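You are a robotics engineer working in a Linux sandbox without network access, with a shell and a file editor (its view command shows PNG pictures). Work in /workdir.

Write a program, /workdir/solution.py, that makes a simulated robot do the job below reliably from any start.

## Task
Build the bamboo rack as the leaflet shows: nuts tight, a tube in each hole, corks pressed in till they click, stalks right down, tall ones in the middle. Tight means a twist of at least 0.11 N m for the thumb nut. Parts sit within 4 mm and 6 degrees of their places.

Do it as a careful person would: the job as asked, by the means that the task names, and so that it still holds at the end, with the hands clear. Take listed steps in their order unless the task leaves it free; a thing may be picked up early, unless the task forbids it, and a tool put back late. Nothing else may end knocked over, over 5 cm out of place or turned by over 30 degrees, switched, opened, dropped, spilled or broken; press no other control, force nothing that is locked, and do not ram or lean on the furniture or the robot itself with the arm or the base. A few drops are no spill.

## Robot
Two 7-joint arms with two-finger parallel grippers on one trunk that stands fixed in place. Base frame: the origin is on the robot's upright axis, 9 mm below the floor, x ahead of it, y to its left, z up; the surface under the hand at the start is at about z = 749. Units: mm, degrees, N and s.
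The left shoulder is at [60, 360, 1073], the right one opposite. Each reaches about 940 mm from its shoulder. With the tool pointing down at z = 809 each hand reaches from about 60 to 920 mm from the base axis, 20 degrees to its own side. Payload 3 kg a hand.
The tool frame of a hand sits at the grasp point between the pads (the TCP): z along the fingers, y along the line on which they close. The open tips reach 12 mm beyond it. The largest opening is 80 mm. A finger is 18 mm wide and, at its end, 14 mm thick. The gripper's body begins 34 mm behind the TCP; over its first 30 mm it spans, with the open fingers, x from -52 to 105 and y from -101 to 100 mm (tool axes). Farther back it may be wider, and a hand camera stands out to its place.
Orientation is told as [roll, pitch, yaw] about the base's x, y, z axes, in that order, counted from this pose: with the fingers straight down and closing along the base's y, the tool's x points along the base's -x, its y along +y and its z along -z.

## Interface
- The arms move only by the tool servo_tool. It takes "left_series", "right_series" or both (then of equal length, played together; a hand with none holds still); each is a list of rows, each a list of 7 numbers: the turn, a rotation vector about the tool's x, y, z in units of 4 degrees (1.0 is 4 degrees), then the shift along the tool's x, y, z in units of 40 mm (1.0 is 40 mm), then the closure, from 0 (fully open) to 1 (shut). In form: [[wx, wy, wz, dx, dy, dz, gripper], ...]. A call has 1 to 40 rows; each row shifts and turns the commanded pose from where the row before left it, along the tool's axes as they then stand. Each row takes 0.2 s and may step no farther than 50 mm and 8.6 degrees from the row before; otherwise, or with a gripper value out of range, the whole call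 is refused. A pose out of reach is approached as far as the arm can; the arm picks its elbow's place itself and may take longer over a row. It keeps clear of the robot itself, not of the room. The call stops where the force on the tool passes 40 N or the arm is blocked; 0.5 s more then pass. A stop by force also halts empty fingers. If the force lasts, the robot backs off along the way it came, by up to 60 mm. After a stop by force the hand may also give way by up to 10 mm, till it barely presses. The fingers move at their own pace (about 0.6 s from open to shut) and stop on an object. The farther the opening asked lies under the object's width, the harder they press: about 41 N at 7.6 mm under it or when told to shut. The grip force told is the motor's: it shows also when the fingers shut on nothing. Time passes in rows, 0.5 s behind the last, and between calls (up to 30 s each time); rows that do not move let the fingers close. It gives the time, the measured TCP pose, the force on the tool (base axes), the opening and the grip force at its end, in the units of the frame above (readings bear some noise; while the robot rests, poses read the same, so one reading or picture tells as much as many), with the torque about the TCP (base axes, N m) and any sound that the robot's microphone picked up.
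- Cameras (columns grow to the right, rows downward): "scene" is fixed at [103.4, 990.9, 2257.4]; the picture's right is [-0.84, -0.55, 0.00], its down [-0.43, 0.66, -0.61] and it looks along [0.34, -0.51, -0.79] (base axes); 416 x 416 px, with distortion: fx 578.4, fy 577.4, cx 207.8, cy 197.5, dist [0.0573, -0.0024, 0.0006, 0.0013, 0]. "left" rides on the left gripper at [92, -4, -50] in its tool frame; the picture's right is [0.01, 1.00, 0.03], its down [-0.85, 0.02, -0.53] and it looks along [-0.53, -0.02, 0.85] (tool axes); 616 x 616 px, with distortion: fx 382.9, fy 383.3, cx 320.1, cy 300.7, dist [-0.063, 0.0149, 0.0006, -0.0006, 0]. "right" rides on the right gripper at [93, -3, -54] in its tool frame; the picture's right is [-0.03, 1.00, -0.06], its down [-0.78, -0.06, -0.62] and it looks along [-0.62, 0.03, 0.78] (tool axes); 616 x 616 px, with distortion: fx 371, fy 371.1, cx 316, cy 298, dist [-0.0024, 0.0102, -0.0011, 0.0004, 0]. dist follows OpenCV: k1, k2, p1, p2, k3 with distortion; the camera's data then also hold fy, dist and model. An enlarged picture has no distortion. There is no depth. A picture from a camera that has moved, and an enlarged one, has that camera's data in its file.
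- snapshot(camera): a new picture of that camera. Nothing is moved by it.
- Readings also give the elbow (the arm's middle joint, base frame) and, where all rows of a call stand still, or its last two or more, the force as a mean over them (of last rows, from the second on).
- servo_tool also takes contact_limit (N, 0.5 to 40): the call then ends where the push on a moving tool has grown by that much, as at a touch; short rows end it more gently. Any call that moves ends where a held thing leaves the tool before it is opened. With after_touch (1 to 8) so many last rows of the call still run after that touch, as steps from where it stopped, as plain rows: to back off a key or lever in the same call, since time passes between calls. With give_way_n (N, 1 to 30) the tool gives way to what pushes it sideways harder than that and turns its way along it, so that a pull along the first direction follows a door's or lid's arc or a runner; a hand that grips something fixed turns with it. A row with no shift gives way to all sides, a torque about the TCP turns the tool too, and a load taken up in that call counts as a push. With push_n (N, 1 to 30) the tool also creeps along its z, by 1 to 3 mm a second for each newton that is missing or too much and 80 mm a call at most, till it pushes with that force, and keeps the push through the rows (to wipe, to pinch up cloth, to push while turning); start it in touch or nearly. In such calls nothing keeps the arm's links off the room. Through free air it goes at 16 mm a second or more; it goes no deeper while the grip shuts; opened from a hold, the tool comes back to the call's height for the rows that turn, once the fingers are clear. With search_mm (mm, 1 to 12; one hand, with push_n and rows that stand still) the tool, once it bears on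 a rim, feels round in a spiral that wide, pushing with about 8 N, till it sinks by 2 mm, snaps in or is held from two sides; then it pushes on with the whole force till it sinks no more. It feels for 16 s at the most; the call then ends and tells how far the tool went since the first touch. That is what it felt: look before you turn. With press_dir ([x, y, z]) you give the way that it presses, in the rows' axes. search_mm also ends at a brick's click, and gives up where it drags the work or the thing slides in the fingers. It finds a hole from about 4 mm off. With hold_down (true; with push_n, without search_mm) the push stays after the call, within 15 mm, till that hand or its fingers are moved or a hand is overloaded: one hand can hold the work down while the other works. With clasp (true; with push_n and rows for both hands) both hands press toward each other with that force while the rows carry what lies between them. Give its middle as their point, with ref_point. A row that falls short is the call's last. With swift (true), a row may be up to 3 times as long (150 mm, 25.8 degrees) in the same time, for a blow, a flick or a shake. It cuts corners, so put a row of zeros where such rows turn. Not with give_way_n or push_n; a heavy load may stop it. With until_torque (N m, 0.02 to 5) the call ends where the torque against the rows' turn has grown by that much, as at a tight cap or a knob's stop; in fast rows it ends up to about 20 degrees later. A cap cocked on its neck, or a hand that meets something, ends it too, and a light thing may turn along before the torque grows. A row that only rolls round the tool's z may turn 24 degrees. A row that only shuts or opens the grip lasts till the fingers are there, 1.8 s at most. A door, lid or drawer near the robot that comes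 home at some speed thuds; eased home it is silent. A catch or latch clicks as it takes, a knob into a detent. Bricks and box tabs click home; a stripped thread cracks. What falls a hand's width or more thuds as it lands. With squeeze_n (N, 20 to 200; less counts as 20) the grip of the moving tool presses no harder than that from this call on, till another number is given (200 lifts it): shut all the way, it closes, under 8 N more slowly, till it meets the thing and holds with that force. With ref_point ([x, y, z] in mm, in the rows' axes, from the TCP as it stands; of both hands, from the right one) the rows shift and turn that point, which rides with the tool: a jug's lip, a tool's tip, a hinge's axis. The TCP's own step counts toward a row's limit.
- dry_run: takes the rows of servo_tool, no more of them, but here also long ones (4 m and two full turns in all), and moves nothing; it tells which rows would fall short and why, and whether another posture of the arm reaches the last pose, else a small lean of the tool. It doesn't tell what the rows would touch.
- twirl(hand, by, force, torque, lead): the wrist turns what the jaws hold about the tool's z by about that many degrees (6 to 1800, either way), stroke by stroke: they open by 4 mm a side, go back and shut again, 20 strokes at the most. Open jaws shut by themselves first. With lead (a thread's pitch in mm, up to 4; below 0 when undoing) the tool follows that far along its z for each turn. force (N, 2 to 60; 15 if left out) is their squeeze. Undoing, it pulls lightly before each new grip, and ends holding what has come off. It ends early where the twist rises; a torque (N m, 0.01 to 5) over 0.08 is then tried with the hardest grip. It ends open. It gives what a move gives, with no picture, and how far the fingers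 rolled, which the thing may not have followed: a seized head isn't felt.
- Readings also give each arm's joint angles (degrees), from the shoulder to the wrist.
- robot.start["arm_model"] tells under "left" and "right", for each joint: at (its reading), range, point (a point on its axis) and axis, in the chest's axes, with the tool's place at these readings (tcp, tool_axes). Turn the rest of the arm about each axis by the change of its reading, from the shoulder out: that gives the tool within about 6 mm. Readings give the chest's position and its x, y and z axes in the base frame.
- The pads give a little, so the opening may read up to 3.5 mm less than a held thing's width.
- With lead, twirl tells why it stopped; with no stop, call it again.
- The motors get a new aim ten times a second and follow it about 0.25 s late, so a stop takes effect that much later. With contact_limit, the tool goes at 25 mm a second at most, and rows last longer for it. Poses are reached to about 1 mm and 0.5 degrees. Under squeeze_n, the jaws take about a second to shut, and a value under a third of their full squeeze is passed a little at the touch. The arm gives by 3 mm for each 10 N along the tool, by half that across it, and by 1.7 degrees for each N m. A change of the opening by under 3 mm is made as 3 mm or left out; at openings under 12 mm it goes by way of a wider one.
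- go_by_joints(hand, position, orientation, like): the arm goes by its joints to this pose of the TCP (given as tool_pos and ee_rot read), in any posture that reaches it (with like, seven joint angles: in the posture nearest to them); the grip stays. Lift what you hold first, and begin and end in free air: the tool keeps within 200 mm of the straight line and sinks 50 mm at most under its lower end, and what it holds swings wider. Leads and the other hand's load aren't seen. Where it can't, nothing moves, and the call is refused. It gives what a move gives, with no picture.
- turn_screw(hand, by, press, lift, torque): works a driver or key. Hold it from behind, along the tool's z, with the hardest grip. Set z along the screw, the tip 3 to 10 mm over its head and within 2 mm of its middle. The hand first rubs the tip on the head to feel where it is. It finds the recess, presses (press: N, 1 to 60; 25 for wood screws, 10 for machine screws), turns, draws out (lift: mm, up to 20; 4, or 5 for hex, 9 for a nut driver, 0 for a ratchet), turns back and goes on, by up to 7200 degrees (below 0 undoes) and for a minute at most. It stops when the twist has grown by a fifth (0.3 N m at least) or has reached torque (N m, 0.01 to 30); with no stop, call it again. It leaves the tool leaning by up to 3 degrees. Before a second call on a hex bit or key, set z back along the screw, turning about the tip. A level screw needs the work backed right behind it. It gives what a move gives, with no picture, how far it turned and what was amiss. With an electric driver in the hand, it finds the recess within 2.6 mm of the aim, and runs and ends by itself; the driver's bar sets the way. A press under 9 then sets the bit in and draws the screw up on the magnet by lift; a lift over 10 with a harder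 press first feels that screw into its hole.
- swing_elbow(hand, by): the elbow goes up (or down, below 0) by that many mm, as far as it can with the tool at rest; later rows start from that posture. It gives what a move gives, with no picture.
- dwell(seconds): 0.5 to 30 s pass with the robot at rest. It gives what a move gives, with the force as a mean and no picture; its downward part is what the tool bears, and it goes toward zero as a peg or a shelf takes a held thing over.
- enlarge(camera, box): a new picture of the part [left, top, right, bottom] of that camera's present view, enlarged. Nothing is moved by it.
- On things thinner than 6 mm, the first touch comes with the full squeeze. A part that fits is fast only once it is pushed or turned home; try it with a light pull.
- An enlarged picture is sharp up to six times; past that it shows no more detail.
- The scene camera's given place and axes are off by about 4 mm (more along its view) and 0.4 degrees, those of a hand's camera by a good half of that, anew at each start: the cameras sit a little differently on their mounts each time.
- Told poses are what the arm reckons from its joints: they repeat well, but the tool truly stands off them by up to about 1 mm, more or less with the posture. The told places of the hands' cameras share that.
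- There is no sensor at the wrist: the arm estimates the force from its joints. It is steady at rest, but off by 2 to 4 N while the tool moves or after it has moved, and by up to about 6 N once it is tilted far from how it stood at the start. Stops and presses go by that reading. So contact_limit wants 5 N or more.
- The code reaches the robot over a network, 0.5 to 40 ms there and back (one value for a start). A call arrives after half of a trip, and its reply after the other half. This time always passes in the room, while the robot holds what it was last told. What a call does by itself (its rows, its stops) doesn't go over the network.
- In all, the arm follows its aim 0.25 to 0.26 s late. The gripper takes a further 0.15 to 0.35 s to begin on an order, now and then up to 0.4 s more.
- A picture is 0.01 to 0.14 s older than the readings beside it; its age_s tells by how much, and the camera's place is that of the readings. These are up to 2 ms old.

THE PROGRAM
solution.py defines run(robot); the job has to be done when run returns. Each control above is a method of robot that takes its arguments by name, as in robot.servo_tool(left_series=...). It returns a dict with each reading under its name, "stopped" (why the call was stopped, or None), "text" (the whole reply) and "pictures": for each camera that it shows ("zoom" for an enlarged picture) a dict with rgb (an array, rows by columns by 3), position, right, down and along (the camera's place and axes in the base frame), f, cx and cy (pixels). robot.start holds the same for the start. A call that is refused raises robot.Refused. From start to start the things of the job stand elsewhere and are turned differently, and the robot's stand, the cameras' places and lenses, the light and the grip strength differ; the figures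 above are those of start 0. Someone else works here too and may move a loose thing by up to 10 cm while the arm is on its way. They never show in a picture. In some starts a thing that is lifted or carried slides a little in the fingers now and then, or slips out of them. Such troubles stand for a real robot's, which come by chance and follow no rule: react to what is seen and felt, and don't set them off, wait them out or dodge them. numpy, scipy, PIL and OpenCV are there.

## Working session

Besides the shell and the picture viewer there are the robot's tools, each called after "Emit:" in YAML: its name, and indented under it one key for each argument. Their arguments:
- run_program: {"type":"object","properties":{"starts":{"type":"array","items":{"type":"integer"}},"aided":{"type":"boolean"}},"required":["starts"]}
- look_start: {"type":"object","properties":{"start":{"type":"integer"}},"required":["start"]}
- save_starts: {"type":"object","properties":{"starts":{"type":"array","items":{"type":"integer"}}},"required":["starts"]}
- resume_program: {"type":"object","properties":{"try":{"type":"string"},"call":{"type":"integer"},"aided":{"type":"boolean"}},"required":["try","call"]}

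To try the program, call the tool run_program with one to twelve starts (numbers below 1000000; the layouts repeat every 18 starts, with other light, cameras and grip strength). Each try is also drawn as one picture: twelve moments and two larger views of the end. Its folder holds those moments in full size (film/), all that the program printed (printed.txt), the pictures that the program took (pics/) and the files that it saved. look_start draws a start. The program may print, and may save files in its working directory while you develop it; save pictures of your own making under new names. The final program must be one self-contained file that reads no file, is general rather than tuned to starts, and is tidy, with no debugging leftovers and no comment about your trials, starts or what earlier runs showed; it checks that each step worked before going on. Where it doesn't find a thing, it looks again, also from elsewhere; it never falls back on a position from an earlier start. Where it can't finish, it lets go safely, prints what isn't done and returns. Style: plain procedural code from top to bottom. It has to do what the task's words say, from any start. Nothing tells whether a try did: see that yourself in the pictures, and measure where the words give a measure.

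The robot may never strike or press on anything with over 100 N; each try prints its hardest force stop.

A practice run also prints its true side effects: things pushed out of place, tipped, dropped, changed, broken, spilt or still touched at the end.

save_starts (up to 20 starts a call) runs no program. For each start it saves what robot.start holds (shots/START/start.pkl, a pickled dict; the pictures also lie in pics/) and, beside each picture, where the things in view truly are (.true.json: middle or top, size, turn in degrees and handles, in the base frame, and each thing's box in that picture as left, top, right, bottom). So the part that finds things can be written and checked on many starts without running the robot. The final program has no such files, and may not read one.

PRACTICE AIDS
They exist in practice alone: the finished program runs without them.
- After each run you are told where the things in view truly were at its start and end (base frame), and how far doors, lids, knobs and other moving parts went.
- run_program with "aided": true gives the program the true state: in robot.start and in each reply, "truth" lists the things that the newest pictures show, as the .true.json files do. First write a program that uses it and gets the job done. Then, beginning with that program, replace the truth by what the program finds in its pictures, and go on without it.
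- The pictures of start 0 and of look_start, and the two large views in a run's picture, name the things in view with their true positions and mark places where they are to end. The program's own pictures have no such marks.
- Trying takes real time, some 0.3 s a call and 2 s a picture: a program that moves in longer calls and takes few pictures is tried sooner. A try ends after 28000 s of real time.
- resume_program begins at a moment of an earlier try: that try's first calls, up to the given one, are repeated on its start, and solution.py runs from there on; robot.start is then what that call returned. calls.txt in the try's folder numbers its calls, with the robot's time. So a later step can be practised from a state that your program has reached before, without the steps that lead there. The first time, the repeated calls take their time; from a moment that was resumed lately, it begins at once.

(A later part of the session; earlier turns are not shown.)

```bash
cd /workdir/dev; cat src/40_view.py src/50_find.py
```

```text
# ---------------------------------------------------------------- pictures

def make_view(picture, hand, hands):
    """A picture without distortion, with its edges, and with the hands that stand in its way."""
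    rgb, f = picture["rgb"], picture["f"]
    lens = np.array([[f, 0, picture["cx"]], [0, f, picture["cy"]], [0, 0, 1]])
    if "dist" in picture:
        given = lens.copy()
        given[1, 1] = picture["fy"]
        maps = cv2.initUndistortRectifyMap(given, np.array(picture["dist"], float), None, lens, rgb.shape[1::-1], cv2.CV_32F)
        rgb = cv2.remap(rgb, *maps, cv2.INTER_CUBIC, borderMode=cv2.BORDER_REPLICATE)
    axes = Rotation.from_matrix(np.c_[picture["right"], picture["down"], picture["along"]]).as_matrix()
    view = Record(hand=hand, hands=hands, rgb=rgb, f=f, centre=lens[:2, 2], size=len(rgb), tints={},
                  pose=pose_of(picture["position"], axes) @ now.camera_error[hand])
    colour_axes = np.array([[0.33, 0.34, 0.33], [-0.9, 0.9, 0], [-0.35, -0.35, 0.7]], np.float32)
    view.image = cv2.GaussianBlur(24 * np.sqrt(rgb.astype(np.float32) + 16), (0, 0), 0.9) @ colour_axes.T
    gx, gy = (cv2.Sobel(view.image, -1, i, 1 - i, scale=1 / 8) for i in (1, 0))
    xx, xy, yy = (gx * gx).sum(2), (gx * gy).sum(2), (gy * gy).sum(2)
    view.grain = float(np.clip(2.2 * np.sqrt(np.percentile(xx + yy, 35)), 1.2, 4.0))
    pixels = grid(*[np.arange(4, view.size, 8)] * 2)[:, ::-1]
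    covered = hidden(view.pose[:3, 3] + 300 * rays(view, pixels), view.pose[:3, 3], hands)
    covered = cv2.dilate(covered.reshape(-1, int(np.sqrt(len(pixels)))).astype(np.uint8), np.ones((3, 3)))
    view.free = 1 - cv2.resize(covered, rgb.shape[1::-1], interpolation=cv2.INTER_NEAREST)
    view.edges = ((xx - yy + 2j * xy) / (xx + yy + view.grain ** 2)).astype(np.complex64)
    view.free[[0, -1]] = view.free[:, [0, -1]] = 0
    return view


def rays(view, pixels):
    return unit(np.c_[(pixels - view.centre) / view.f, np.ones(len(pixels))]) @ view.pose[:3, :3].T


def project(view, points):
    local = to_local(view.pose, points)
    return view.f * local[..., :2] / np.maximum(local[..., 2:], 1) + view.centre


def pixel_size(view, point):
    return max(to_local(view.pose, point)[2], 1) / view.f


def look_up(image, pixels):
    index = np.clip(pixels + 0.5, 0, len(image) - 1).astype(np.int32)
    return image[index[..., 1], index[..., 0]]


def matched_features(views):
    """Features that two views share: both views' numbers and both rays in the cameras' axes."""
    sift = cv2.SIFT_create(1200, contrastThreshold=0.03, enable_precise_upscale=True)
    features = []
    for view in views:
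        keys, described = sift.detectAndCompute(cv2.cvtColor(view.rgb, cv2.COLOR_RGB2GRAY), view.free)
        features.append((rays(view, np.array([key.pt for key in keys])) @ view.pose[:3, :3], described))
    matches = []
    for i, j in combinations(range(len(views)), 2):
        for best, second in cv2.BFMatcher().knnMatch(features[i][1], features[j][1], k=2):
            if best.distance < 0.75 * second.distance:
                matches.append((i, j, *features[i][0][best.queryIdx], *features[j][0][best.trainIdx]))
    matches = np.array(matches)
    return matches[:, 0].astype(int), matches[:, 1].astype(int), matches[:, 2:5], matches[:, 5:]


def crossing(poses_a, rays_a, poses_b, rays_b):
    """By what angle pairs of rays miss each other, where they come nearest, and the sine between them."""
    a, b = np.einsum("nij,nj->ni", poses_a[:, :3, :3], rays_a), np.einsum("nij,nj->ni", poses_b[:, :3, :3], rays_b)
    baseline = poses_b[:, :3, 3] - poses_a[:, :3, 3]
    across_a, across_b, normal = np.cross(baseline, a), np.cross(baseline, b), np.cross(a, b)
    miss = (across_a * b).sum(1) / np.sqrt((across_a ** 2 + across_b ** 2).sum(1) + 1e-9)
    depth = (across_b * normal).sum(1) / ((normal ** 2).sum(1) + 1e-12)
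    return miss, poses_a[:, :3, 3] + depth[:, None] * a, np.linalg.norm(normal, axis=1) * (depth > 150)


def calibrate(views):
    """Finds how each camera truly sits on its hand, corrects the views, and returns the points that they share."""
    i, j, rays_i, rays_j = matched_features(views)
    count = len(views)
    to_views = np.zeros((6 * count, 12 + 6 * count))
    for k, view in enumerate(views):
        first = 6 * HANDS.index(view.hand)
        to_views[6 * k:6 * k + 6, first:first + 6] = np.diag([2.5] * 3 + [0.004] * 3)
        to_views[6 * k:6 * k + 6, 12 + 6 * k:18 + 6 * k] = np.diag([0.25] * 3 + [0.0004] * 3)
    share = np.minimum(1, 60 / np.bincount(i * count + j)[i * count + j])
    errors = np.zeros(12 + 6 * count)
    for noise in (0.004, 0.002, 0.001, 0.0007) + (0.0005,) * 5:
        poses = np.array([v.pose @ advanced(np.eye(4), e) for v, e in zip(views, (to_views @ errors).reshape(-1, 6))])
        miss, points, parallax = crossing(poses[i], rays_i, poses[j], rays_j)
        slope = np.zeros((len(i), 6 * count))
        for k, step in enumerate(1e-5 * np.eye(6)):
            nudged = poses @ advanced(np.eye(4), step)
            slope[np.arange(len(i)), 6 * i + k] = (crossing(nudged[i], rays_i, poses[j], rays_j)[0] - miss) / 1e-5
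            slope[np.arange(len(i)), 6 * j + k] = (crossing(poses[i], rays_i, nudged[j], rays_j)[0] - miss) / 1e-5
        slope = slope @ to_views
        weighted = slope.T * (share * (abs(miss) < 5 * noise) * (parallax > 0) / (noise ** 2 + miss ** 2))
        errors -= np.linalg.solve(weighted @ slope + np.eye(len(errors)), weighted @ miss + errors)
    for view, pose in zip(views, poses):
        view.pose = pose
    for hand, error in zip(HANDS, errors[:12].reshape(2, 6) * ([2.5] * 3 + [0.004] * 3)):
        now.camera_error[hand] = now.camera_error[hand] @ advanced(np.eye(4), error)
    return points[(abs(miss) < 0.0012) & (parallax > 0.15)]


# ---------------------------------------------------------------- matching outlines

def shown_edges(view, group, spacing, others=()):
    """The part of a group's outline that the view shows, with other bodies and the hands in the way."""
    eye = view.pose[:3, 3]
    points, tangents = (np.vstack(parts) for parts in zip(*[outline(body, eye, spacing) for body in group]))
    pixels = project(view, points)
    keep = (pixels.min(1) > 4) & (pixels.max(1) < view.size - 5)
    points, tangents = points[keep], tangents[keep]
    keep = ~hidden(points, eye, [body for body in (*group, *others, *view.hands) if body.kind != "tube"])
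    return points[keep], tangents[keep]


def agreement(view, points, tangents, shifts):
    """For each shift of an outline and each of its points: the pixel, and +1 on an edge along it, -1 on one across."""
    along = unit(project(view, points + tangents) - project(view, points))
    local = to_local(view.pose, points).astype(np.float32) + (shifts @ view.pose[:3, :3]).astype(np.float32)[:, None]
    pixels = local[..., :2] * (np.float32(view.f) / np.maximum(local[..., 2:], 1)) + view.centre.astype(np.float32)
    return pixels, -(look_up(view.edges, pixels) * ((along[:, 0] - 1j * along[:, 1]) ** 2).astype(np.complex64)).real


def scores(group, views, shifts=np.zeros((1, 3)), others=(), spacing=2.0):
    """How well the views show a group of bodies after each of some small shifts: 0 not at all, 1 perfectly."""
    total, count = np.zeros(len(shifts)), 5
    for view in views:
        points, tangents = shown_edges(view, group, spacing, others)
        if len(points):
            total += agreement(view, points, tangents, shifts)[1].sum(1)
            count += len(points)
    return total / count


def nearest_edges(view, points, tangents, reach):
    """For outline points: the direction in which they can be measured, the way to the nearest edge, and its clearness."""
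    pixels = project(view, points)
    along = unit(project(view, points + 0.1 * tangents) - pixels)
    across = along[:, ::-1] * [1, -1]
    slope = np.stack([((project(view, points + 0.1 * axis) - pixels) * across).sum(1) / 0.1 for axis in np.eye(3)], 1)
    per_mm = np.linalg.norm(slope, axis=1)
    width = np.clip(reach * per_mm, 1.0, 25.0)
    steps = span(2 * np.median(width) + 2, 0.75)
    profile = 0
    for aside in (-1.5, 0, 1.5):
        where = (pixels[:, None] + aside * along[:, None] + steps[:, None] * across[:, None]).astype(np.float32)
        profile = profile + cv2.remap(view.image, where, None, cv2.INTER_LINEAR, borderMode=cv2.BORDER_REPLICATE) / 3
    strength = np.linalg.norm(np.gradient(profile, 0.75, axis=1), axis=2)
    before, here, after = strength[:, :-2], strength[:, 1:-1], strength[:, 2:]
    found = look_up(view.edges, pixels[:, None] + steps[1:-1, None] * across[:, None])
    aligned = np.clip((found * ((across[:, :1] - 1j * across[:, 1:]) ** 2)).real / (abs(found) + 1e-6), 0, 1) ** 3
    offset = steps[1:-1] + 0.75 * np.clip((after - before) / (2 * np.maximum(2 * here - before - after, 1e-6)), -0.5, 0.5)
    clear = (here >= before) * (here > after) * aligned * here ** 2 / (here ** 2 + view.grain ** 2)
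    best = np.arange(len(points)), (clear * here ** 0.3 * np.exp(-0.5 * (offset / width[:, None]) ** 2)).argmax(1)
    return slope / per_mm[:, None], offset[best] / per_mm, clear[best], 1 / per_mm


def fit(groups, slacks, views, reaches=(2.5, 1.5, 0.8, 0.5, 0.3), others=(), spacing=2.0, resize=False):
    """Moves rigid groups of bodies until their outlines lie on the edges in the views.

    A slack is (pose, shifts, turns): how far a group may be off along and about the axes of that pose.
    Each view may itself be slightly off, which cancels between groups that it shows together.
    With resize, the size of the kit is fitted too. Returns the moved groups.
    """
    spreads = [np.r_[np.broadcast_to(shifts, 3), np.radians(np.broadcast_to(turns, 3))] for _, shifts, turns in slacks]
    spreads = np.concatenate(spreads + [np.full(3 * len(views), 0.4), [0.03 * resize]])
    state, scale, moved = np.zeros(len(spreads)), now.scale, groups
    for reach in reaches:
        rows, ways, weights, widths = [np.zeros((0, len(state)))], [[]], [[]], [[]]
        for (v, view), (g, group) in product(enumerate(views), enumerate(moved)):
            own = slice(6 * len(groups) + 3 * v, 6 * len(groups) + 3 * v + 3)
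            view = placed(view, shifted(view.pose, (state * spreads)[own]))
            rest = [body for other in moved if other is not group for body in other]
            points, tangents = shown_edges(view, group, spacing, [*rest, *others])
            if len(points) < 3:
                continue
            direction, way, clear, pixel = nearest_edges(view, points, tangents, reach)
            frame = slacks[g][0]
            row = np.zeros((len(points), len(state)))
            row[:, 6 * g:6 * g + 3] = direction @ frame[:3, :3]
            row[:, 6 * g + 3:6 * g + 6] = np.cross(points - frame[:3, 3], direction) @ frame[:3, :3]
            row[:, own] = -direction
            row[:, -1] = ((points - group[0].pose[:3, 3]) * direction).sum(1)
            rows.append(row * spreads)
            ways.append(way + rows[-1] @ state)
            weights.append(clear * min(1, 60 / len(points)) / (0.2 ** 2 + (0.5 * pixel) ** 2))
            widths.append(np.maximum(0.7 * reach, 0.7 * pixel))
        rows, ways, weights, widths = np.vstack(rows), np.concatenate(ways), np.concatenate(weights), np.concatenate(widths)
        for _ in range(4):
            weighted = rows.T * (weights / (1 + ((ways - rows @ state) / widths) ** 2) ** 2)
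            state = np.linalg.solve(weighted @ rows + np.eye(len(state)), weighted @ ways)
        now.scale = scale * (1 + state[-1] * spreads[-1])
        steps = [(state * spreads)[6 * g:6 * g + 6].reshape(2, 3) @ frame[:3, :3].T for g, (frame, _, _) in enumerate(slacks)]
        changes = [advanced(pose_of(frame[:3, 3]), step.ravel()) @ pose_of(-frame[:3, 3]) for (frame, _, _), step in zip(slacks, steps)]
        moved = [[thing(body.kind, change @ body.pose) for body in group] for group, change in zip(groups, changes)]
    return moved


def refined(body, views, shifts=3.0, turns=0.0, others=(), **options):
    """One body, fitted to the views and scored."""
    body = fit([[body]], [(pose_of(middle_of(body), body.pose[:3, :3]), shifts, turns)], views, others=others, **options)[0][0]
    body.score = scores([body], views, others=others)[0]
    return body


# ---------------------------------------------------------------- finding things

def best_of(bodies, count=1, apart=0):
    """The bodies with the best scores, leaving out those that are nearer to a better one than they must be apart."""
    best = []
    for body in sorted(bodies, key=lambda body: -body.score):
        if len(best) < count and all(np.linalg.norm(body.pose[:3, 3] - other.pose[:3, 3]) >= apart for other in best):
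            best.append(body)
    return best


def sweep(body, views, centre, reach, count):
    """Slides a body over a level area; returns it at the places where its outline matches best."""
    steps = span(50, 2.0)
    shifts, found = grid(steps, steps, [0]), []
    for tile in grid(span(reach[0] + 49, 100), span(reach[1] + 49, 100)) + centre[:2]:
        there = placed(body, pose_of([*tile, body.pose[2, 3]], body.pose[:3, :3]))
        total, seen = np.zeros(len(shifts)), np.full(len(shifts), 0.5)
        for view in views:
            free = look_up(view.free, project(view, middle_of(there) + shifts)) > 0
            if free.any():
                total[free] += agreement(view, *outline(there, view.pose[:3, 3], 6.0), shifts[free])[1].mean(1)
                seen += free
        match = (total / seen).reshape(len(steps), -1)
        peaks = np.flatnonzero((match >= cv2.dilate(match, np.ones((7, 7)))) & (match > 0.15))
        found += [thing(body.kind, shifted(there.pose, shifts[k]), match.flat[k]) for k in peaks]
    return best_of(found, count)


def rows_of_four(found, spacing):
    """Poses of the rows of four evenly spaced things that best explain what was found, the best first."""
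    places, weights = np.array([body.pose[:3, 3] for body in found]), np.array([body.score for body in found])
    rows = []
    for a, b in combinations(places, 2):
        gaps = round(np.linalg.norm(b - a) / spacing)
        if 1 <= gaps <= 3 and abs(np.linalg.norm(b - a) / gaps / spacing - 1) < 0.09:
            axes = turn(UP, heading(b - a)) @ turn(Y_AXIS, angle_between(b - a, UP) - 90)
            for first in range(gaps - 3, 1):
                row = a + (first + np.arange(4))[:, None] * (b - a) / gaps
                near = np.exp(-(np.linalg.norm(row[:, None] - places, axis=2) / 6) ** 2)
                rows.append(Record(pose=pose_of(row.mean(0), axes), score=(near * weights).max(1).mean(),
                                   scale=np.linalg.norm(b - a) / gaps / spacing))
    return best_of(rows, 5, apart=10)


def find_boards(kind, views, centre, reach, heights, resize=False):
    """The base or the rail, found by its row of holes at some of the heights; the likeliest first."""
    top, scale, boards = CIRCLES[kind][0][1], now.scale, []
< truncated lines 253-266 >
...ose_of(UP * (now.table + MAT * now.scale))), views, centre, (200, 200), 30)
    for row in rows_of_four(found, 60 * now.scale)[:1]:
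        axes = row.pose[:3, :3] @ turn(UP, 0 if row.pose[0, 1] > 0 else 180)
        holders = [refined(thing(holder, shifted(row.pose, x * now.scale * axes[:, 0])), views, (3, 3, 0.5))
                   for x in (-90, -30, 30, 90)]
        mat = thing("mat", pose_of(row.pose[:3, 3] - now.scale * (69 * axes[:, 1] + MAT * UP), axes))
        return [refined(mat, views, (5, 5, 0.3), (0, 0, 1.5), spacing=6.0)] + holders
    return []


def edge_near(a, b, views, direction, reach):
    """How far along the direction the clearest straight edge lies from the line a to b, and how clear it is."""
    line, steps = line_edge(a, b, 8.0), span(reach, 1.0)
    total, count = np.zeros(len(steps)), np.full(len(steps), 20.0)
    for view in views:
        shown = line[look_up(view.free, project(view, line[:, :3])) > 0]
        pixels, match = agreement(view, shown[:, :3], shown[:, 3:], steps[:, None] * direction)
        total += (match * look_up(view.free, pixels)).sum(1)
        count += look_up(view.free, pixels).sum(1)
    return steps[(total / count).argmax()], (total / count).max()


def find_table_edge(views, behind):
    """A pose on the table's front edge, ahead of a point on the table; its x axis points onto the table."""
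    edges = []
    for yaw in span(24, 0.75):
        pose = pose_of([*behind[:2], now.table], turn(UP, yaw)) @ pose_of([-190, 0, 0])
        way, score = edge_near(*to_world(pose, [[0, -250, 0], [0, 250, 0]]), views, pose[:3, 0], 130)
        edges.append(Record(pose=pose @ pose_of([way, 0, 0]), score=score))
    return best_of(edges)[0].pose


def find_leaflet(points, views):
    """The leaflet as a solid: the steep plane that holds most of the points above the table."""
    points = points[(abs(points - [1000, now.base.pose[1, 3], now.table + 200]) < [300, 700, 185]).all(1)]
    best = points[:0]
    for a, b, c in np.random.default_rng(0).choice(points, (500, 3)) if len(points) else []:
        normal = unit(np.cross(b - a, c - a))
        members = points[abs((points - a) @ normal) < 2.5]
        if abs(normal[0]) > 0.5 and len(members) > len(best):
            best = members
    if len(best) < 40:
        return []
    best = best[cKDTree(best).query(best, 12)[0][:, -1] < 45]
    back = np.linalg.eigh(np.cov(best.T))[1][:, 0]
    back = back * np.sign(back[0])
    across = unit(np.cross(UP, back))
    pose = pose_of(best.mean(0), np.c_[back, across, np.cross(back, across)])
    low, high = to_local(pose, best).min(0), to_local(pose, best).max(0)
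    foot = (now.table - pose[2, 3]) / pose[2, 2]
    right, left = (y + edge_near(*to_world(pose, [[0, y, foot], [0, y, foot + 250]]), views, across, 45)[0]
                   for y in (low[1] - 30, high[1] + 30))
    solids = [(False, 59, (left + right) / 2, 61, (left - right) / 2 + 2, foot, max(high[2] + 40, foot + 380))]
    return [make_body("leaflet", pose, solids)]


def support_at(point):
    """The height of the table or of the mat that lies there."""
    inside = [[point[0], point[1], now.table + 3]]
    return now.table + MAT * now.scale * any(distance_to(body, inside)[0] < 0 for body in now.scenery if body.kind == "mat")


def axis_points(body, count=8):
    return to_world(body.pose, np.linspace(0.1, 0.9, count)[:, None] * UP * length_of(body.kind))


def credit(body):
    """A found body's score, less something for each time that a hand has looked for it there in vain."""
    return body.score - 0.3 * sum(np.linalg.norm(middle_of(body) - place) < 15 for place in now.vain)


def plausible(body, views, others):
    """Whether a body is on the table, stands inside nothing, rests on something and shows in more than one view."""
    axis, core = axis_points(body), body.solids[0][3] / 2
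    if to_local(now.table_edge, middle_of(body))[0] < -10 or any(
            distance_to(other, axis).min() < (-2.5 if other.kind == "mat" else core)
            for other in others if other.kind != HOLDER.get(body.kind)):
        return False
    skin = to_world(body.pose, surface(with_leaves(body).solids, 4.0))
    gaps = [skin[:, 2].min() - now.table] + [distance_to(other, skin).min() for other in (*others, *now.rests)]
    shown = (len(shown_edges(view, [body], 5.0, others)[0]) / len(outline(body, view.pose[:3, 3], 5.0)[0]) for view in views)
    return gaps[0] > (-8 if body.kind in HOLDER else -3.5) and min(gaps) < 4.5 and sum(shown) > 1.8


def accept(candidates, views, others, count, least):
    """The best of the plausible candidates."""
    taken = []
    for body in sorted(candidates, key=credit, reverse=True):
        if len(taken) < count and body.score > least and plausible(body, views, [*others, *taken]):
            taken.append(body)
    return taken


def by_gleam(bodies, views):
    """Found bodies, the best first, after those that should be of brass and look so have been given a better score."""
    if bodies and bodies[0].kind != "cork":
        gleams = tinted(np.vstack([axis_points(body) for body in bodies]), views, BRASS_TINT, colour=BRASS)
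        for body, gleam in zip(bodies, gleams.reshape(len(bodies), -1).mean(1)):
            body.score += 0.2 * gleam
    return sorted(bodies, key=credit, reverse=True)


def find_small(kind, views, centre, reach, others, count):
    """So many sleeves, nuts or corks and a few runners-up: on end, or failing that on their sides or on the rack."""
    length, radius = length_of(kind), thing(kind, np.eye(4)).solids[0][3]
    on_end = [np.eye(4)] + [pose_of(UP * length, turn(Y_AXIS, 180))] * (kind != "sleeve")
    yaws = range(0, 180, 10) if kind == "sleeve" else range(0, 360, 20)
    lying = [pose_of(UP * radius, turn(UP, yaw) @ turn(Y_AXIS, 90)) for yaw in yaws]
    on_table = [(rise, centre, reach) for rise in (0, MAT)]
    on_rack = [(rise, now.base.pose[:3, 3], (130, 130)) for rise in (POCKET_FLOOR, BASE_TOP, RAIL_TOP)]
    candidates = []
    for poses, areas in ((on_end, on_table), (lying, on_table), (on_end + lying, on_rack)):
        rough = [body for pose, (rise, *area) in product(poses, areas)
                 for body in sweep(thing(kind, shifted(pose, UP * (now.table + rise * now.scale))), views, *area, 60)]
        rough = islice((body for body in by_gleam(rough, views) if plausible(body, views, others)), 6 * count + len(poses))
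        fitted = [refined(body, views, 2.5, (12, 12, 0) if 1 < tilt(body.pose) < 179 else 0, others) for body in rough]
        candidates += by_gleam(fitted, views)
        found = accept(candidates, views, others, count + 3, 0.33)
        if sum(credit(body) > 0.62 for body in found) >= count:
            break
    return found


def tint(view, point, colour=GREEN):
    """How much more of a colour than its surroundings each pixel has, for things about as far away as the point."""
    if colour not in view.tints:
        amount = np.log(cv2.GaussianBlur(view.rgb.astype(np.float32), (0, 0), 1.2) + 12) @ np.float32(colour)
        width = int(np.clip(70 * view.f / np.linalg.norm(view.pose[:3, 3] - point), 31, 301))
        around = cv2.morphologyEx(amount, cv2.MORPH_OPEN, np.ones((width, width)))
        view.tints[colour] = amount - np.maximum(around + np.median(amount - around), np.percentile(amount, 85))
    return view.tints[colour]


def tinted(points, views, level, others=(), quorum=3, colour=GREEN):
    """For each point, the share of the views in which it has the colour; less if fewer views than the quorum show it."""
    coloured, seen = np.zeros((2, len(points)))
    opaque = [body for body in others if body.kind not in HOLDER]
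    for view in views:
        pixels = project(view, points)
        free = look_up(view.free, pixels) * ~hidden(points, view.pose[:3, 3], opaque)
        coloured += free * np.clip(look_up(tint(view, points[len(points) // 2], colour), pixels) / level - 0.5, 0, 1)
        seen += free
    return coloured / np.maximum(seen, quorum)


def run_through(points, middle, axis, radius):
    """Which points lie along a line, in the unbroken run that is nearest to its middle."""
    along = (points - middle) @ axis
    near = ((points - middle) ** 2).sum(1) - along ** 2 < radius ** 2
    ordered = np.sort(np.r_[along[near], 0])
    breaks = ordered[:-1][np.diff(ordered) > 14] + 1
    return near & (along > breaks[breaks < 0].max(initial=-np.inf)) & (along < breaks[breaks > 0].min(initial=np.inf))


def straight_runs(points, radius, shortest):
    """Splits points into straight runs of about that radius; gives the middle and the direction of each."""
    chance, runs = np.random.default_rng(0), []
    while len(runs) < 10 and len(points) > 20:
        sample = points[chance.permutation(len(points))[:2000]]
        lines = [((a + b) / 2, unit(b - a)) for a, b in chance.choice(sample, (1500, 2))
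                 if 0.5 * shortest < np.linalg.norm(b - a) < 2 * shortest]
        middle, axis = max(lines, key=lambda line: run_through(sample, *line, radius).sum(), default=(0 * UP, UP))
        for _ in range(3):
            members = points[run_through(points, middle, axis, radius + 1.5)]
            if len(members) < shortest * radius ** 2 / 60:
                return runs
            middle, axis = members.mean(0), np.linalg.eigh(np.cov(members.T))[1][:, 2]
        runs.append((middle, axis * np.sign(axis[2] + 1e-9)))
        points = points[~run_through(points, middle, axis, radius + 7)]
    return runs


def stalk_along(line, views, others, kinds=tuple(STEM)):
    """The stalk on the axis of a pose. Its green length, pale nodes and dark leaves tell its kind and which way it lies."""
    axis, steps = line[:3, 2], span(260, 1.0)
    points = line[:3, 3] + steps[:, None] * axis
    red, seen = np.zeros(len(steps)), 1e-6
    for view in views:
        facing = points + 5.5 * unit(np.cross(axis, np.cross(view.pose[:3, 3] - points, axis)))
        free = look_up(view.free, project(view, facing)) * ~hidden(facing, view.pose[:3, 3], others)
        profile = np.log(look_up(view.rgb[..., 0], project(view, facing)) + 12.0)
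        red += free * np.clip(profile - np.median(profile[abs(steps) < 50]), -0.4, 0.4)
        seen += free
    red, green = red / seen, tinted(points, views, 0.7 * STALK_TINT, others, 1)
    node = np.clip(5 * (red - np.maximum(np.roll(red, 5), np.roll(red, -5))), 0, 1) * np.roll(green, 6) * np.roll(green, -6)
    node, trust, found = node - 0.3 * (seen > 1), np.sqrt(np.minimum(seen / 3, 1)), []
    for kind, way in product(kinds, (1,) if axis[2] > 0.9 else (1, -1)):
        stem = STEM[kind] * now.scale
        feet = span(70, 0.5) - way * stem / 1.6
        if axis[2] > 0.9:
            feet = span(4, 0.5) + (support_at(line[:3, 3]) - line[2, 3]) / axis[2]
        along = way * (steps - feet[:, None])
        merit = (((along > 0) & (along < stem + 32)) @ ((2 * green - 1) * trust - 0.1)
                 - 4 * ((along > stem + 2) & (along < stem + 17)) @ (red * green * trust)
                 + 25 * sum(np.interp(feet + way * z * now.scale, steps, node * trust) for _, z, _ in CIRCLES[kind]))
        pose = pose_of(line[:3, 3] + feet[merit.argmax()] * axis, turn_onto(UP, way * axis))
        found.append(thing(kind, pose, merit.max() / 300))
    return best_of(found)[0]


def sort_stalks(views):
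    """There are two stalks of each kind: of three that seem alike, the one that passes best for the other kind is of that."""
    for kinds in permutations(STEM):
        alike = [part for part in now.parts if part.kind == kinds[0]]
        if alike and len(alike) + sum(step[0] == kinds[0] for step in now.mounted) > 2:
            readings = [(part, *(stalk_along(part.pose @ pose_of(UP * 75), views, all_but(part), [kind]) for kind in kinds))
                        for part in alike]
            part, _, stalk = min(readings, key=lambda reading: reading[1].score - reading[2].score)
            now.parts = [other for other in now.parts if other is not part]
            now.parts.append(refined(stalk, views, 1.5, (2, 2, 0), all_but(), reaches=(1.5, 0.8, 0.4)))


def tube_along(line, views, others):
    """The tube on the axis of a pose. Its open end is where one looks through one wall instead of two."""
    axis, length = line[:3, 2], length_of("tube")
    tube = thing("tube", shifted(line, -axis * length / 2))
    slides = span(25, 0.5)[:, None] * axis
    match = scores([tube], views, slides, others)
    tube = thing("tube", shifted(tube.pose, slides[match.argmax()]), match.max())
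    paling = []
    for view, (end, inward) in product(views, ((to_world(tube.pose, UP * length), -axis), (tube.pose[:3, 3], axis))):
        slant = np.tan(np.arcsin(min(0.85, abs(unit(end - view.pose[:3, 3]) @ axis))))
        pixels = project(view, end + np.array([[0], [5 * slant], [16 * slant + 2], [20 * slant + 2]]) * inward)
        paling.append(look_up(tint(view, end), pixels) @ [-1, -1, 1, 1] * (slant > 0.45) * look_up(view.free, pixels).all())
    top, foot = (np.mean([p for p in paling[k::2] if p] or [0]) for k in (0, 1))
    return tube if top > foot or axis[2] > 0.9 else placed(tube, tube.pose @ pose_of(UP * length, turn(X_AXIS, 180)))


def find_long(kind, views, centre, reach, others, count):
    """Tubes, or stalks of either length, standing or lying: found by their colour, then fitted by their outline."""
    level, along = (STALK_TINT, stalk_along) if kind in STEM else (TUBE_TINT, tube_along)
    points = grid(span(reach[0], 6), span(reach[1], 6), np.arange(4, length_of(kind) + 12, 6)) + [*centre[:2], now.table]
    points = points[tinted(points, views, level) > 0.45]
    for body in others:
        points = points[distance_to(body, points) > (30 if body.kind in STEM and kind == "tube" else 0)]
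    points = np.vstack([(points[:, None] + grid(*[(-1.5, 1.5)] * 3)).reshape(-1, 3), [*centre[:2], now.table]])
    points = points[tinted(points, views, level, others) > 0.8]
    candidates, half = [], thing(kind, np.eye(4)).solids[0][6] / 2
    runs = straight_runs(points, thing(kind, np.eye(4)).solids[0][3], 0.6 * length_of(kind))
    if kind == "tube":
        runs += [(middle_of(body), UP) for body in sweep(thing(kind, pose_of(UP * (now.table + 4))), views, centre, reach, 30)
                 if tinted(axis_points(body), views, level).mean() > 0.95 - body.score][:10]
    for middle, axis in runs:
        body = thing(kind, pose_of(middle - half * axis, turn_onto(UP, axis)))
        body = refined(body, views, (5, 5, 0.1), (8, 8, 0), others, reaches=(5, 4, 2.5, 1.5), spacing=4.0)
        if body.score > 0.15 and (body := along(body.pose @ pose_of(UP * half), views, others)).score > 0.18:
            body = refined(body, views, 1.5, (2, 2, 0), others, reaches=(1.5, 0.8, 0.4))
            if tinted(axis_points(body), views, level, others).mean() > min(0.65, 1.4 - 1.5 * body.score):
                candidates.append(body)
    return accept(candidates, views, others, count, 0.33)
```

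```bash
cd /workdir/dev; sed -n 44,66p src/50_find.py; cat src/60_plan.py
```

```text
def find_boards(kind, views, centre, reach, heights, resize=False):
    """The base or the rail, found by its row of holes at some of the heights; the likeliest first."""
    top, scale, boards = CIRCLES[kind][0][1], now.scale, []
    slant = 0 if kind == "base" else 0.3 if resize else 5
    holes = [hole for z in heights for hole in sweep(thing("hole", pose_of(UP * (z + top * scale))), views, centre, reach, 40)]
    for row in rows_of_four(best_of(holes, 40, apart=20 * (len(heights) > 1)), 50 * scale):
        now.scale = scale * row.scale if resize else scale
        board = thing(kind, row.pose @ pose_of(-UP * top * scale))
        board = refined(board, views, 6, (slant, slant, 3), reaches=(4, 3, 2, 1, 0.5), spacing=4.0, resize=resize)
        board.scale, now.scale = now.scale, scale
        boards.append(board)
    return best_of(boards, len(boards))


def find_mat(holder, views, centre):
    """A mat and its four holders, which stand along its far edge."""
    found = sweep(thing(holder, pose_of(UP * (now.table + MAT * now.scale))), views, centre, (200, 200), 30)
    for row in rows_of_four(found, 60 * now.scale)[:1]:
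        axes = row.pose[:3, :3] @ turn(UP, 0 if row.pose[0, 1] > 0 else 180)
        holders = [refined(thing(holder, shifted(row.pose, x * now.scale * axes[:, 0])), views, (3, 3, 0.5))
                   for x in (-90, -30, 30, 90)]
# ---------------------------------------------------------------- planning

def rack():
    return [now.base] + [thing(kind, now.base.pose @ pose) for (kind, _, _), pose in now.mounted.items()]


def on_base(x, z):
    return pose_of(now.scale * np.array([x, 0, z]))


def host_of(step):
    return next((other for other in now.mounted if other[0] == HOST.get(step[0]) and other[1] in (0, step[1])), None)


def entry_of(step):
    """The pose of a part whose foot is just meeting the rack."""
    host = host_of(step)
    offset = now.mounted[host] @ inverse(on_base(*host[1:])) if host else np.eye(4)
    return now.base.pose @ offset @ on_base(step[1], ENTRY[step[0]])


def mouths(step):
    """The points at which a part first meets the rack."""
    return to_world(entry_of(step), [[now.scale * x, 0, 0] for x in (RODS if step[0] == "rail" else (0,))])


def all_but(*bodies):
    return [body for body in (*now.scenery, *now.parts, *rack()) if all(body is not other for other in bodies)]


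def obstacles(*without):
    return [with_leaves(body) for body in all_but(*without)] + now.rests


def load_of(hand):
    return now.held if now.held and now.held.hand == hand else None


def held_part():
    return thing(now.held.kind, tool(now.held.hand) @ now.held.pose)


def arm_bodies(hand, pose, angles):
    _, _, _, elbow, wrist, _, _ = kinematics(hand, angles[None])[1][0]
    forearm = make_body("hand", pose_of(wrist, turn_onto(UP, unit(elbow - wrist))), [(True, 0, 0, 75, 75, -60, 440)])
    return [gripper(pose, opening(hand)), forearm]


@cache
def hand_skin():
    """Points on the shut hand, the gap that each needs, and the way in which it moves as the jaws open."""
    solids = gripper(np.eye(4), 0.01).solids
    parts = [(surface(solids[:2], 3.5), 1.0, 0.5), (surface(solids[2:6], 5), 2.0, 0.5), (surface(solids[6:], 12), 7.0, 0)]
    return (np.vstack([points for points, _, _ in parts]), np.concatenate([np.full(len(points), gap) for points, gap, _ in parts]),
            np.vstack([np.sign(points) * Y_AXIS * share for points, _, share in parts]))


def arm_skin(hand, pose, angles, width, load=None):
    """Points on a hand, its forearm and what it holds, and the gap that each needs."""
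    points, gaps, opens = hand_skin()
    _, _, _, elbow, wrist, _, _ = kinematics(hand, angles[None])[1][0]
    held = to_world(load.pose, surface(with_leaves(thing(load.kind, load.pose)).solids, 8)) if load else np.zeros((0, 3))
    points = to_world(pose, np.vstack([points + width * opens, held]))
    return np.vstack([points, np.linspace(wrist, elbow, 6)]), np.r_[gaps, np.zeros(len(held)), np.full(6, 80)]


def rooms_from(points, gaps, bodies, enough):
    """By how much the points clear each body, beyond the gaps that they need; at most what is enough."""
    rooms = np.array(np.broadcast_to(enough, len(bodies)), float)
    if bodies:
        middles = np.array([body.pose[:3, 3] + body.ball[0] * body.pose[:3, 2] for body in bodies])
        radii = np.array([body.ball[1] for body in bodies]) + np.maximum(rooms, 0)
        near = cdist(middles, points) < radii[:, None] + gaps
        for k in np.flatnonzero(near.any(1)):
            rooms[k] = min(rooms[k], (distance_to(bodies[k], points[near[k]]) - gaps[near[k]]).min())
    return rooms


def clearance(points, gaps, bodies, enough):
    return rooms_from(points, gaps, bodies, enough).min(initial=enough)


def grips(kind):
    """The ways to hold a thing: the tool's pose in the thing's frame, the width between the pads, and a cost."""
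    def grip(pad_middle, lean, width, cost, yaw=0):
        axes = tool_axes(0, lean, yaw)
        return Record(pose=pose_of(pad_middle - PAD_AHEAD * axes[:, 2], axes), lean=lean, width=width, cost=cost)

    def extent(lean):
        return PAD_HALF * (abs(np.cos(np.radians(lean))) + abs(np.sin(np.radians(lean))))

    size, width = now.scale, 2 * thing(kind, np.eye(4)).solids[0][4]
    if kind == "base":
        return [grip([x * size, side * 26.2 * size, POCKET_FLOOR * size + 1.5 + extent(lean)], lean, 29.5 * size, abs(x) / 10 + abs(lean) / 4)
                for x, side, lean in product(HOLES, (-1, 1), (0, -10, 10))]
    if kind == "rail":
        by_edges = [grip([x, 0, z], lean, width, abs(x) / 12 + abs(lean) / 10 + (z > 5))
                    for x, lean in product(span(50, 12.5), (0, -12, 12)) for z in (4.2, extent(lean) + 1.5)]
        by_holes = [grip([x * size, 0, extent(0) + z], 0, 24.5 * size, 3 + z + abs(x) / 12, yaw=90)
                    for x, z in product((0, -50, 50), (1.5, 4))]
        return by_edges + by_holes
    ways = []
    for lean in (*span(90, 15), -110, 110, -135, 135):
        if kind in ("nut", "cork"):
            heights = [extent(lean) + (2.5 if kind == "nut" else 9.5) if abs(lean) <= 90 else length_of(kind) - extent(lean) - 1.5]
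        else:
            heights = size * np.array(GRIP_HEIGHTS[kind])
        shallow = extent(lean) - min(width / 2 - 1.2, 5)
        for (rank, height), out in product(enumerate(heights), (0, shallow / 2, shallow) if abs(lean) >= 45 else (0,)):
            way = grip([np.sign(lean) * out, 0, height], lean, width, rank + out / 5 + abs(lean) / (12 if kind in PROUD else 90) + 0.7 * (lean % 90 > 0))
            points, gaps, _ = hand_skin()
            if distance_to(with_leaves(thing(kind, np.eye(4))), to_world(way.pose, points[gaps > 2])).min() > 2:
                ways.append(way)
    return ways


def same_poses(body):
    """The poses in which a body would look just as it does."""
    if body.kind in ("base", "rail"):
        return np.array([body.pose @ pose_of(0, turn(UP, spin)) for spin in ((0,) if body.kind == "base" else (0, 180))])
    pose = body.pose @ pose_of(0, turn(UP, heading(body.pose[2 if tilt(body.pose) > 5 else 0, :3])))
    ends = [pose, pose @ pose_of(UP * length_of("sleeve"), turn(Y_AXIS, 180))] if body.kind == "sleeve" else [pose]
    return np.array([end @ pose_of(0, turn(UP, spin)) for end in ends for spin in range(0, 360, 10)])


def crowding(hand, pose, angles, width, bodies):
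    """The cost of working with open jaws at a pose, coming along the tool and leaving upward; and how far to open."""
    mats = [body for body in bodies if body.kind == "mat"]
    bodies = [body for body in bodies if body.kind != "mat"]
    weights = np.array([0.02 if body.kind == "base" else 0.1 for body in bodies])
    best = np.inf, 0
    for play, cost in ((14, 0), (9, 0.7), (5, 2.5)):
        points, gaps = arm_skin(hand, pose, angles, width + play)
        heights = points[:, 2] - gaps + 0.8 - now.table
        low = points[heights < MAT * now.scale] * [1, 1, 0] + UP * (now.table + 3)
        beside = min([distance_to(mat, low).min(initial=6) for mat in mats], default=6)
        if cost < best[0] and heights.min() > 0 and beside > 0.3 and width + play < 80:
            rooms = np.full(len(bodies), 8.0)
            for back, up in SWEEP:
                if rooms.min() > 0:
                    rooms = rooms_from(points - back * pose[:3, 2] + up * UP, gaps, bodies, rooms)
            if rooms.min() > 0:
                best = min(best, (cost + weights @ (8 - rooms) ** 2 + 0.15 * (6 - beside) ** 2, width + play))
    return best


def stances(hand, body, ways):
    """For each way to hold a body: the tool's poses all round it, with the arm's posture and its cost.

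    A thing that lies may also be taken askew, as it swings into line when the jaws close.
    After setbacks the costs are shuffled a little, so that other ways get their turn.
    """
    found = []
    for swing in (0, -20, 20, -40, 40) if getattr(body, "may_swing", False) else (0,):
        poses = same_poses(body)[None] @ np.array([way.pose for way in ways])[:, None]
        poses[..., :3, :3] = turn(UP, swing) @ poses[..., :3, :3]
        angles, costs = (values.reshape(*poses.shape[:2], -1) for values in postures(hand, poses))
        costs = (costs[..., 0] + abs(angles[..., 6]) / 120 + abs(angles[..., 4]) / 150 + 6 * abs(poses[..., 2, 1])
                 + 3 * np.maximum(0, SIDE[hand] * poses[..., 1, 2])
                 + np.linalg.norm(body.pose[:3, 3] - shoulder(hand)) / 100 + abs(swing) / 5 + getattr(body, "cost", 0))
        costs += now.chance.random((len(ways), 1)) * min(1.5 * now.setbacks, 8)
        slant = np.radians(abs(swing))
        found += [Record(hand=hand, body=body, way=way, poses=poses[k], angles=angles[k], costs=costs[k], best=None,
                         width=way.width / np.cos(slant) + 25 * np.tan(slant))
                  for k, way in enumerate(ways) if np.isfinite(costs[k]).any()]
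    return found


def gateway(body, pose):
    """From where the tool comes to its pose at a body: from above at a place that is to be filled, else from behind."""
    return shifted(pose, UP * body.hover) if hasattr(body, "hover") else backed(pose, APPROACH)


def easiest(stance, around):
    """The easiest of a stance's poses among the bodies around it."""
    if stance.best is None:
        stance.best = Record(cost=np.inf)
        for k in np.argsort(stance.costs):
            if stance.costs[k] < stance.best.cost - 0.5:
                cost, width = crowding(stance.hand, stance.poses[k], stance.angles[k], stance.width, around)
                better = stance.costs[k] + cost < stance.best.cost
                if better and np.isfinite(postures(stance.hand, gateway(stance.body, stance.poses[k]))[1][0]):
                    stance.best = Record(cost=stance.costs[k] + cost, pose=stance.poses[k], width=width, body=stance.body)
    return stance.best


def plan_transfer(parts, targets, ways, gone=(), dearest=60, onward=None):
    """The easiest way to take one of the parts to one of the targets in one grip, or None.

    onward gives the further cost of getting on from a target.
    """
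    options, best = [], None
    for hand in HANDS:
        picks = [stance for part in parts for stance in stances(hand, part, ways)]
        if len(targets) > 6:
            picks = [pick for pick in picks if easiest(pick, obstacles(pick.body, *gone)).cost < dearest]
        usable = [way for way in ways if any(pick.way is way for pick in picks)]
        puts = [stance for target in targets if usable for stance in stances(hand, target, usable)]
        options += [(pick.way.cost + pick.costs.min() + put.costs.min(), pick, put)
                    for pick, put in product(picks, puts) if pick.way is put.way]
    for least, pick, put in sorted(options, key=lambda option: option[0]):
        limit, around = dearest - getattr(put.body, "onward", 0), [pick.body, *gone]
        if least > limit - 0.5:
            continue
        cost = pick.way.cost + easiest(pick, obstacles(*around)).cost
        if cost + put.costs.min() < limit and cost + easiest(put, obstacles(*around)).cost < limit:
            if onward and not hasattr(put.body, "onward"):
                put.body.onward = onward(put.body)
            cost += put.best.cost + getattr(put.body, "onward", 0)
            if cost < dearest:
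                dearest, best = cost, Record(hand=pick.hand, grip=pick.way, pick=pick.best, put=put.best, cost=cost)
    return best


def floor_room(points, *without):
    """How far places lie from everything that stands on the table, from the mats' rims and from the table's edge."""
    places = points.reshape(-1, 3) * [1, 1, 0]
    room = to_local(now.table_edge, places)[:, 0] + 10
    for body in obstacles(*without):
        if body.kind == "mat":
            rim = (abs(to_local(body.pose, places)[:, :2]) - body.solids[0][3:5]).max(1)
            room = np.minimum(room, 5 * abs(rim) - 60)
        else:
            room = np.minimum(room, distance_to(body, places + UP * (now.table + 15)))
    return room.reshape(points.shape[:-1])


def free_spots(part):
    """The part, upright and lying as far as it can rest like that, at free places that suit one arm or both."""
    places = grid(np.arange(440, 800, 20), now.middle + span(400, 20), [0])
    left, right = (np.maximum(0, abs(np.hypot(*(places - shoulder(hand)).T[:2]) - 600) - 60) / 30 for hand in HANDS)
    skin, spots = surface(with_leaves(part).solids, 40) - UP * length_of(part.kind) / 2, []
    for lean in (87,) if part.kind in STEM else (0,) if part.kind == "rail" else (0, 90):
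        for yaw in range(0, 360, 30) if lean or part.kind == "rail" else (0,):
            axes = turn(UP, yaw) @ turn(Y_AXIS, lean)
            room = floor_room(places[:, None] + skin @ axes.T, part).min(1)
            costs = np.where(room > 15, np.maximum(0, 60 - room) / 10 + lean / 15, np.inf)
            for k in {(costs + strain).argmin() for strain in (left + right, left + right / 10, right + left / 10)}:
                foot = places[k] - axes[:, 2] * [1, 1, 0] * length_of(part.kind) / 2
                spot = pose_of(foot + UP * (support_at(places[k]) + (lean > 0) * part.solids[0][3]), axes)
                spots.append(Record(**vars(thing(part.kind, spot)), cost=costs[k] + (left[k] + right[k]) / 3, hover=25))
    return [spot for spot in spots if np.isfinite(spot.cost)]


def rack_strain(pose):
    """How badly the base would stand for the arms; infinite if neither can turn a nut on one of its rods."""
    rods = to_world(pose, [[x * now.scale, 0, 0] for x in RODS])
    left, right = (np.linalg.norm((rods - shoulder(hand))[:, :2], axis=1) for hand in HANDS)
    farthest = np.minimum(left, right).max()
    strain = np.clip((right.max() - 745) / 12, 0, 4) + np.clip((left.max() - 780) / 20, 0, 4) + max(0, farthest - 745) / 12
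    brink = max(0, 100 - to_local(now.table_edge, rods)[:, 0].min()) / 30
    return strain + brink if farthest < 775 else np.inf


def plan_base():
    """The way to slide the base to where the arms reach all of it, or None if it is best left where it is."""
    start, skin, options = now.base.pose, surface(now.base.solids[:1], 12), []
    for x, y, yaw in grid(np.arange(-240, 20, 15), span(150, 15), span(90, 10)):
        step = np.array([x, y, 0, 0, 0, np.radians(yaw)])
        options.append((rack_strain(advanced(start, step)) + 1.5 + hypot(x, y) / 80 + abs(yaw) / 50, step))
    around, targets = [body for body in obstacles(now.base) if all(body.kind != kind for kind, _, _ in now.mounted)], []
    for cost, step in sorted(options, key=lambda option: option[0]):
        if cost >= rack_strain(start) or len(targets) == 6:
            break
        swept = np.vstack([to_world(advanced(start, share * step), skin) for share in np.linspace(0, 1, 9)[1:]])
        gaps = np.repeat(np.linspace(2, 14, 8), len(skin))
        if to_local(now.table_edge, swept)[:, 0].min() > 0 and clearance(swept, gaps, around, 0) >= 0:
            swept = [body for x in RODS for body in in_twirl((advanced(start, step) @ on_base(x, 0))[:3, 3])]
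            targets.append(Record(**vars(thing("base", advanced(start, step))), cost=cost + 3 * len(swept)))
    return plan_transfer([now.base], targets, grips("base"))


def plan_mounting(parts, seats, gone=()):
    """The easiest way to take one of the parts straight to one of the seats, or None."""
    best = None
    for kind in dict.fromkeys(seat.kind for seat in seats):
        ways = [way for way in grips(kind) if abs(way.lean) <= 90]
        of_kind = ([body for body in bodies if body.kind == kind] for bodies in (parts, seats))
        best = plan_transfer(*of_kind, ways, gone, best.cost if best else 60) or best
    return best


def plan_relay(parts, seats, gone=()):
    """The way to set one of the parts down where it can be taken better, or None."""
    def onward(spot):
        plan = plan_mounting([spot], seats, [part, *gone])
        if plan:
            return max(0, plan.cost - 26) / 2
        return 15 if tilt(spot.pose) > 5 and plan_transfer([spot], upright, ways, [part, *gone]) else np.inf

    for part in parts:
        spots, ways = free_spots(part), grips(part.kind)
        upright = [spot for spot in spots if tilt(spot.pose) < 5]
        if plan := plan_transfer([part], spots, ways, gone, 100, onward if seats else None):
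            return plan
    return None


def plan_step(seats):
    """What to do next toward filling the seats: mount a part, set one down elsewhere first, or clear the way to one."""
    parts = [part for part in now.parts if any(part.kind == seat.kind for seat in seats)]
    swept = [body for seat in seats if seat.kind == "nut" for body in in_twirl(seat.pose[:3, 3]) if body.kind in STEM]
    if swept and (plan := plan_relay(swept, [])):
        return plan
    for askew in (False, True):
        for part in parts:
            part.may_swing = askew and part.kind in GRIP_HEIGHTS and abs(tilt(part.pose) - 90) < 20
        chosen = [part for part in parts if part.may_swing == askew]
        plan = plan_mounting(chosen, seats) or plan_relay(chosen, seats)
        if plan:
            return plan
    for part, other in sorted(product(parts, now.parts), key=lambda pair: distance_to(pair[0], axis_points(pair[1])).min()):
        if other is not part and distance_to(part, axis_points(other)).min() < 130:
            plan = (plan_mounting([part], seats, [other]) or plan_relay([part], seats, [other])) and plan_relay([other], [])
            if plan:
                return plan
    raise Setback(f"no {seats[0].kind} can be taken")


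def open_seats():
    """The parts of the leaflet's present step that are still to be mounted, each in its place, from left to right."""
    steps = [step for step in STEPS if step not in now.mounted]
    seats = [Record(**vars(thing(kind, now.base.pose @ on_base(x, z + PROUD.get(kind, 0)))), step=(kind, x, z))
             for kind, x, z in steps if z == steps[0][2]]
    seats.sort(key=lambda seat: -seat.pose[1, 3])
    for rank, seat in enumerate(seats):
        seat.cost, seat.hover = 4 * rank, entry_of(seat.step)[2, 3] - seat.pose[2, 3] + HOVER
    return seats


def ladder(hand, pose, angles, heights):
    """Poses above a pose at each of the heights, drawn in where the arm needs that, and their postures."""
    inward = unit((shoulder(hand) - pose[:3, 3]) * [1, 1, 0])
    rises, slants = np.maximum(0, heights - pose[2, 3]), np.linspace(0, 0.4, 6)
    poses = np.array([shifted(pose, rise * UP + slant * max(0, rise - 60) * inward) for rise, slant in product(rises, slants)])
    angles, awkward = solve(hand, poses, angles)
    chosen = (np.minimum(awkward, 20).reshape(len(rises), -1) + 4 * slants).argmin(1) + len(slants) * np.arange(len(rises))
    return list(zip(poses[chosen], angles[chosen]))


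def arc(hand, start, end):
    """Poses and postures, a row apart, as the joints turn from one pose and posture to another without the tool sagging."""
    shares = np.linspace(0, 1, 121)[:, None]
    angles = start[1] + shares * (end[1] - start[1])
    poses = kinematics(hand, angles)[0]
    misfits = difference(poses[0], start[0]) * (1 - shares) + difference(poses[-1], end[0]) * shares
    poses[:, 2, 3] = np.maximum(poses[:, 2, 3], np.linspace(poses[0, 2, 3], poses[-1, 2, 3], len(poses)))
    steps = np.diff(poses, axis=0)
    effort = np.maximum(np.linalg.norm(steps[:, :3, 3], axis=1), 212 * np.linalg.norm(steps[:, :3, :3], axis=(1, 2)))
    marks = np.linspace(0, effort.sum(), int(effort.sum() / 36) + 1, endpoint=False)
    knots = np.r_[np.searchsorted(np.r_[0, effort.cumsum()], marks), len(steps)]
    angles = solve(hand, poses[knots], angles[knots])[0]
    return list(zip(map(advanced, kinematics(hand, angles)[0], misfits[knots]), angles))


def route(hand, goal, width):
    """Poses and postures on the lowest way to a goal that keeps well clear of everything: up and across, then down."""
    start, load = tool(hand), load_of(hand)
    (posture,), (awkward,) = postures(hand, goal)
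    if np.isinf(awkward):
        raise Setback("a place is out of reach")
    around = obstacles() + [make_body("table", pose_of(UP * now.table), [(False, 0, 0, 2000, 2000, -100, 0)])]
    lowest = min(start[2, 3], goal[2, 3])
    heights = np.arange(lowest, max(lowest + 1, now.table + 480), 25)
    up, down = ladder(hand, start, joints(hand), heights), ladder(hand, goal, posture, heights)
    tried = []
    for level in range(len(heights)):
        across = arc(hand, up[level], down[level])
        margins = [min(22, 14 * k, 14 * (len(across) - 1 - k)) for k in range(len(across))]
        lack = max([margin - clearance(*arm_skin(hand, pose, angles, width, load), around, margin)
                    for (pose, angles), margin in zip(across, margins) if margin], default=0)
        tried.append((lack, level, across))
        if lack <= 0:
            break
    lack, level, across = min(tried)
    note("route", lack, level, len(across)) if lack > 0 else None
    climb, descent = ([rung for rung in rungs[1:level + 1] if rung[0][2, 3] > end[2, 3]] for rungs, end in ((up, start), (down, goal)))
    return climb + across[1:], descent[-2::-1] + [(goal, posture)]


def plan_put(targets):
    """The easiest way to bring the held part to one of the targets as it lies in the fingers, or None."""
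    grip = Record(pose=inverse(now.held.pose), width=now.held.width + 2)
    puts = [easiest(stance, obstacles()) for target in targets if target.kind == now.held.kind
            for stance in stances(now.held.hand, target, [grip])]
    return min([put for put in puts if put.cost < np.inf], key=lambda put: put.cost, default=None)


def in_twirl(rod):
    """The things that a hand would sweep as it twirls a nut on the rod."""
    disc = make_body("hand", pose_of([*rod[:2], now.table]), [(True, 0, 0, 130, 130, 115, 400)])
    return [body for body in (*now.scenery, *now.parts) if body.kind in ("leaflet", *STEM)
            and distance_to(disc, to_world(body.pose, surface(with_leaves(body).solids, 15))).min() < 0]


def view_pose(hand, point, azimuth, elevation, distance):
    """The tool's pose from which its camera looks at a point."""
    direction = turn(UP, azimuth) @ turn(Y_AXIS, elevation)[:, 0]
    axes = tool_axes(0, elevation - 60, azimuth)
    return pose_of(point - distance * direction - axes @ now.camera[hand][:3, 3], axes)


def drawn_in(hand, pose):
    """The nearest pose toward the shoulder that the arm reaches with ease."""
    inward = unit((shoulder(hand) - pose[:3, 3]) * [1, 1, 0])
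    poses = [shifted(pose, way * inward) for way in range(0, 400, 10)]
    return poses[np.argmin(np.maximum(postures(hand, poses)[1], 1) + np.arange(len(poses)) / 20)]
```

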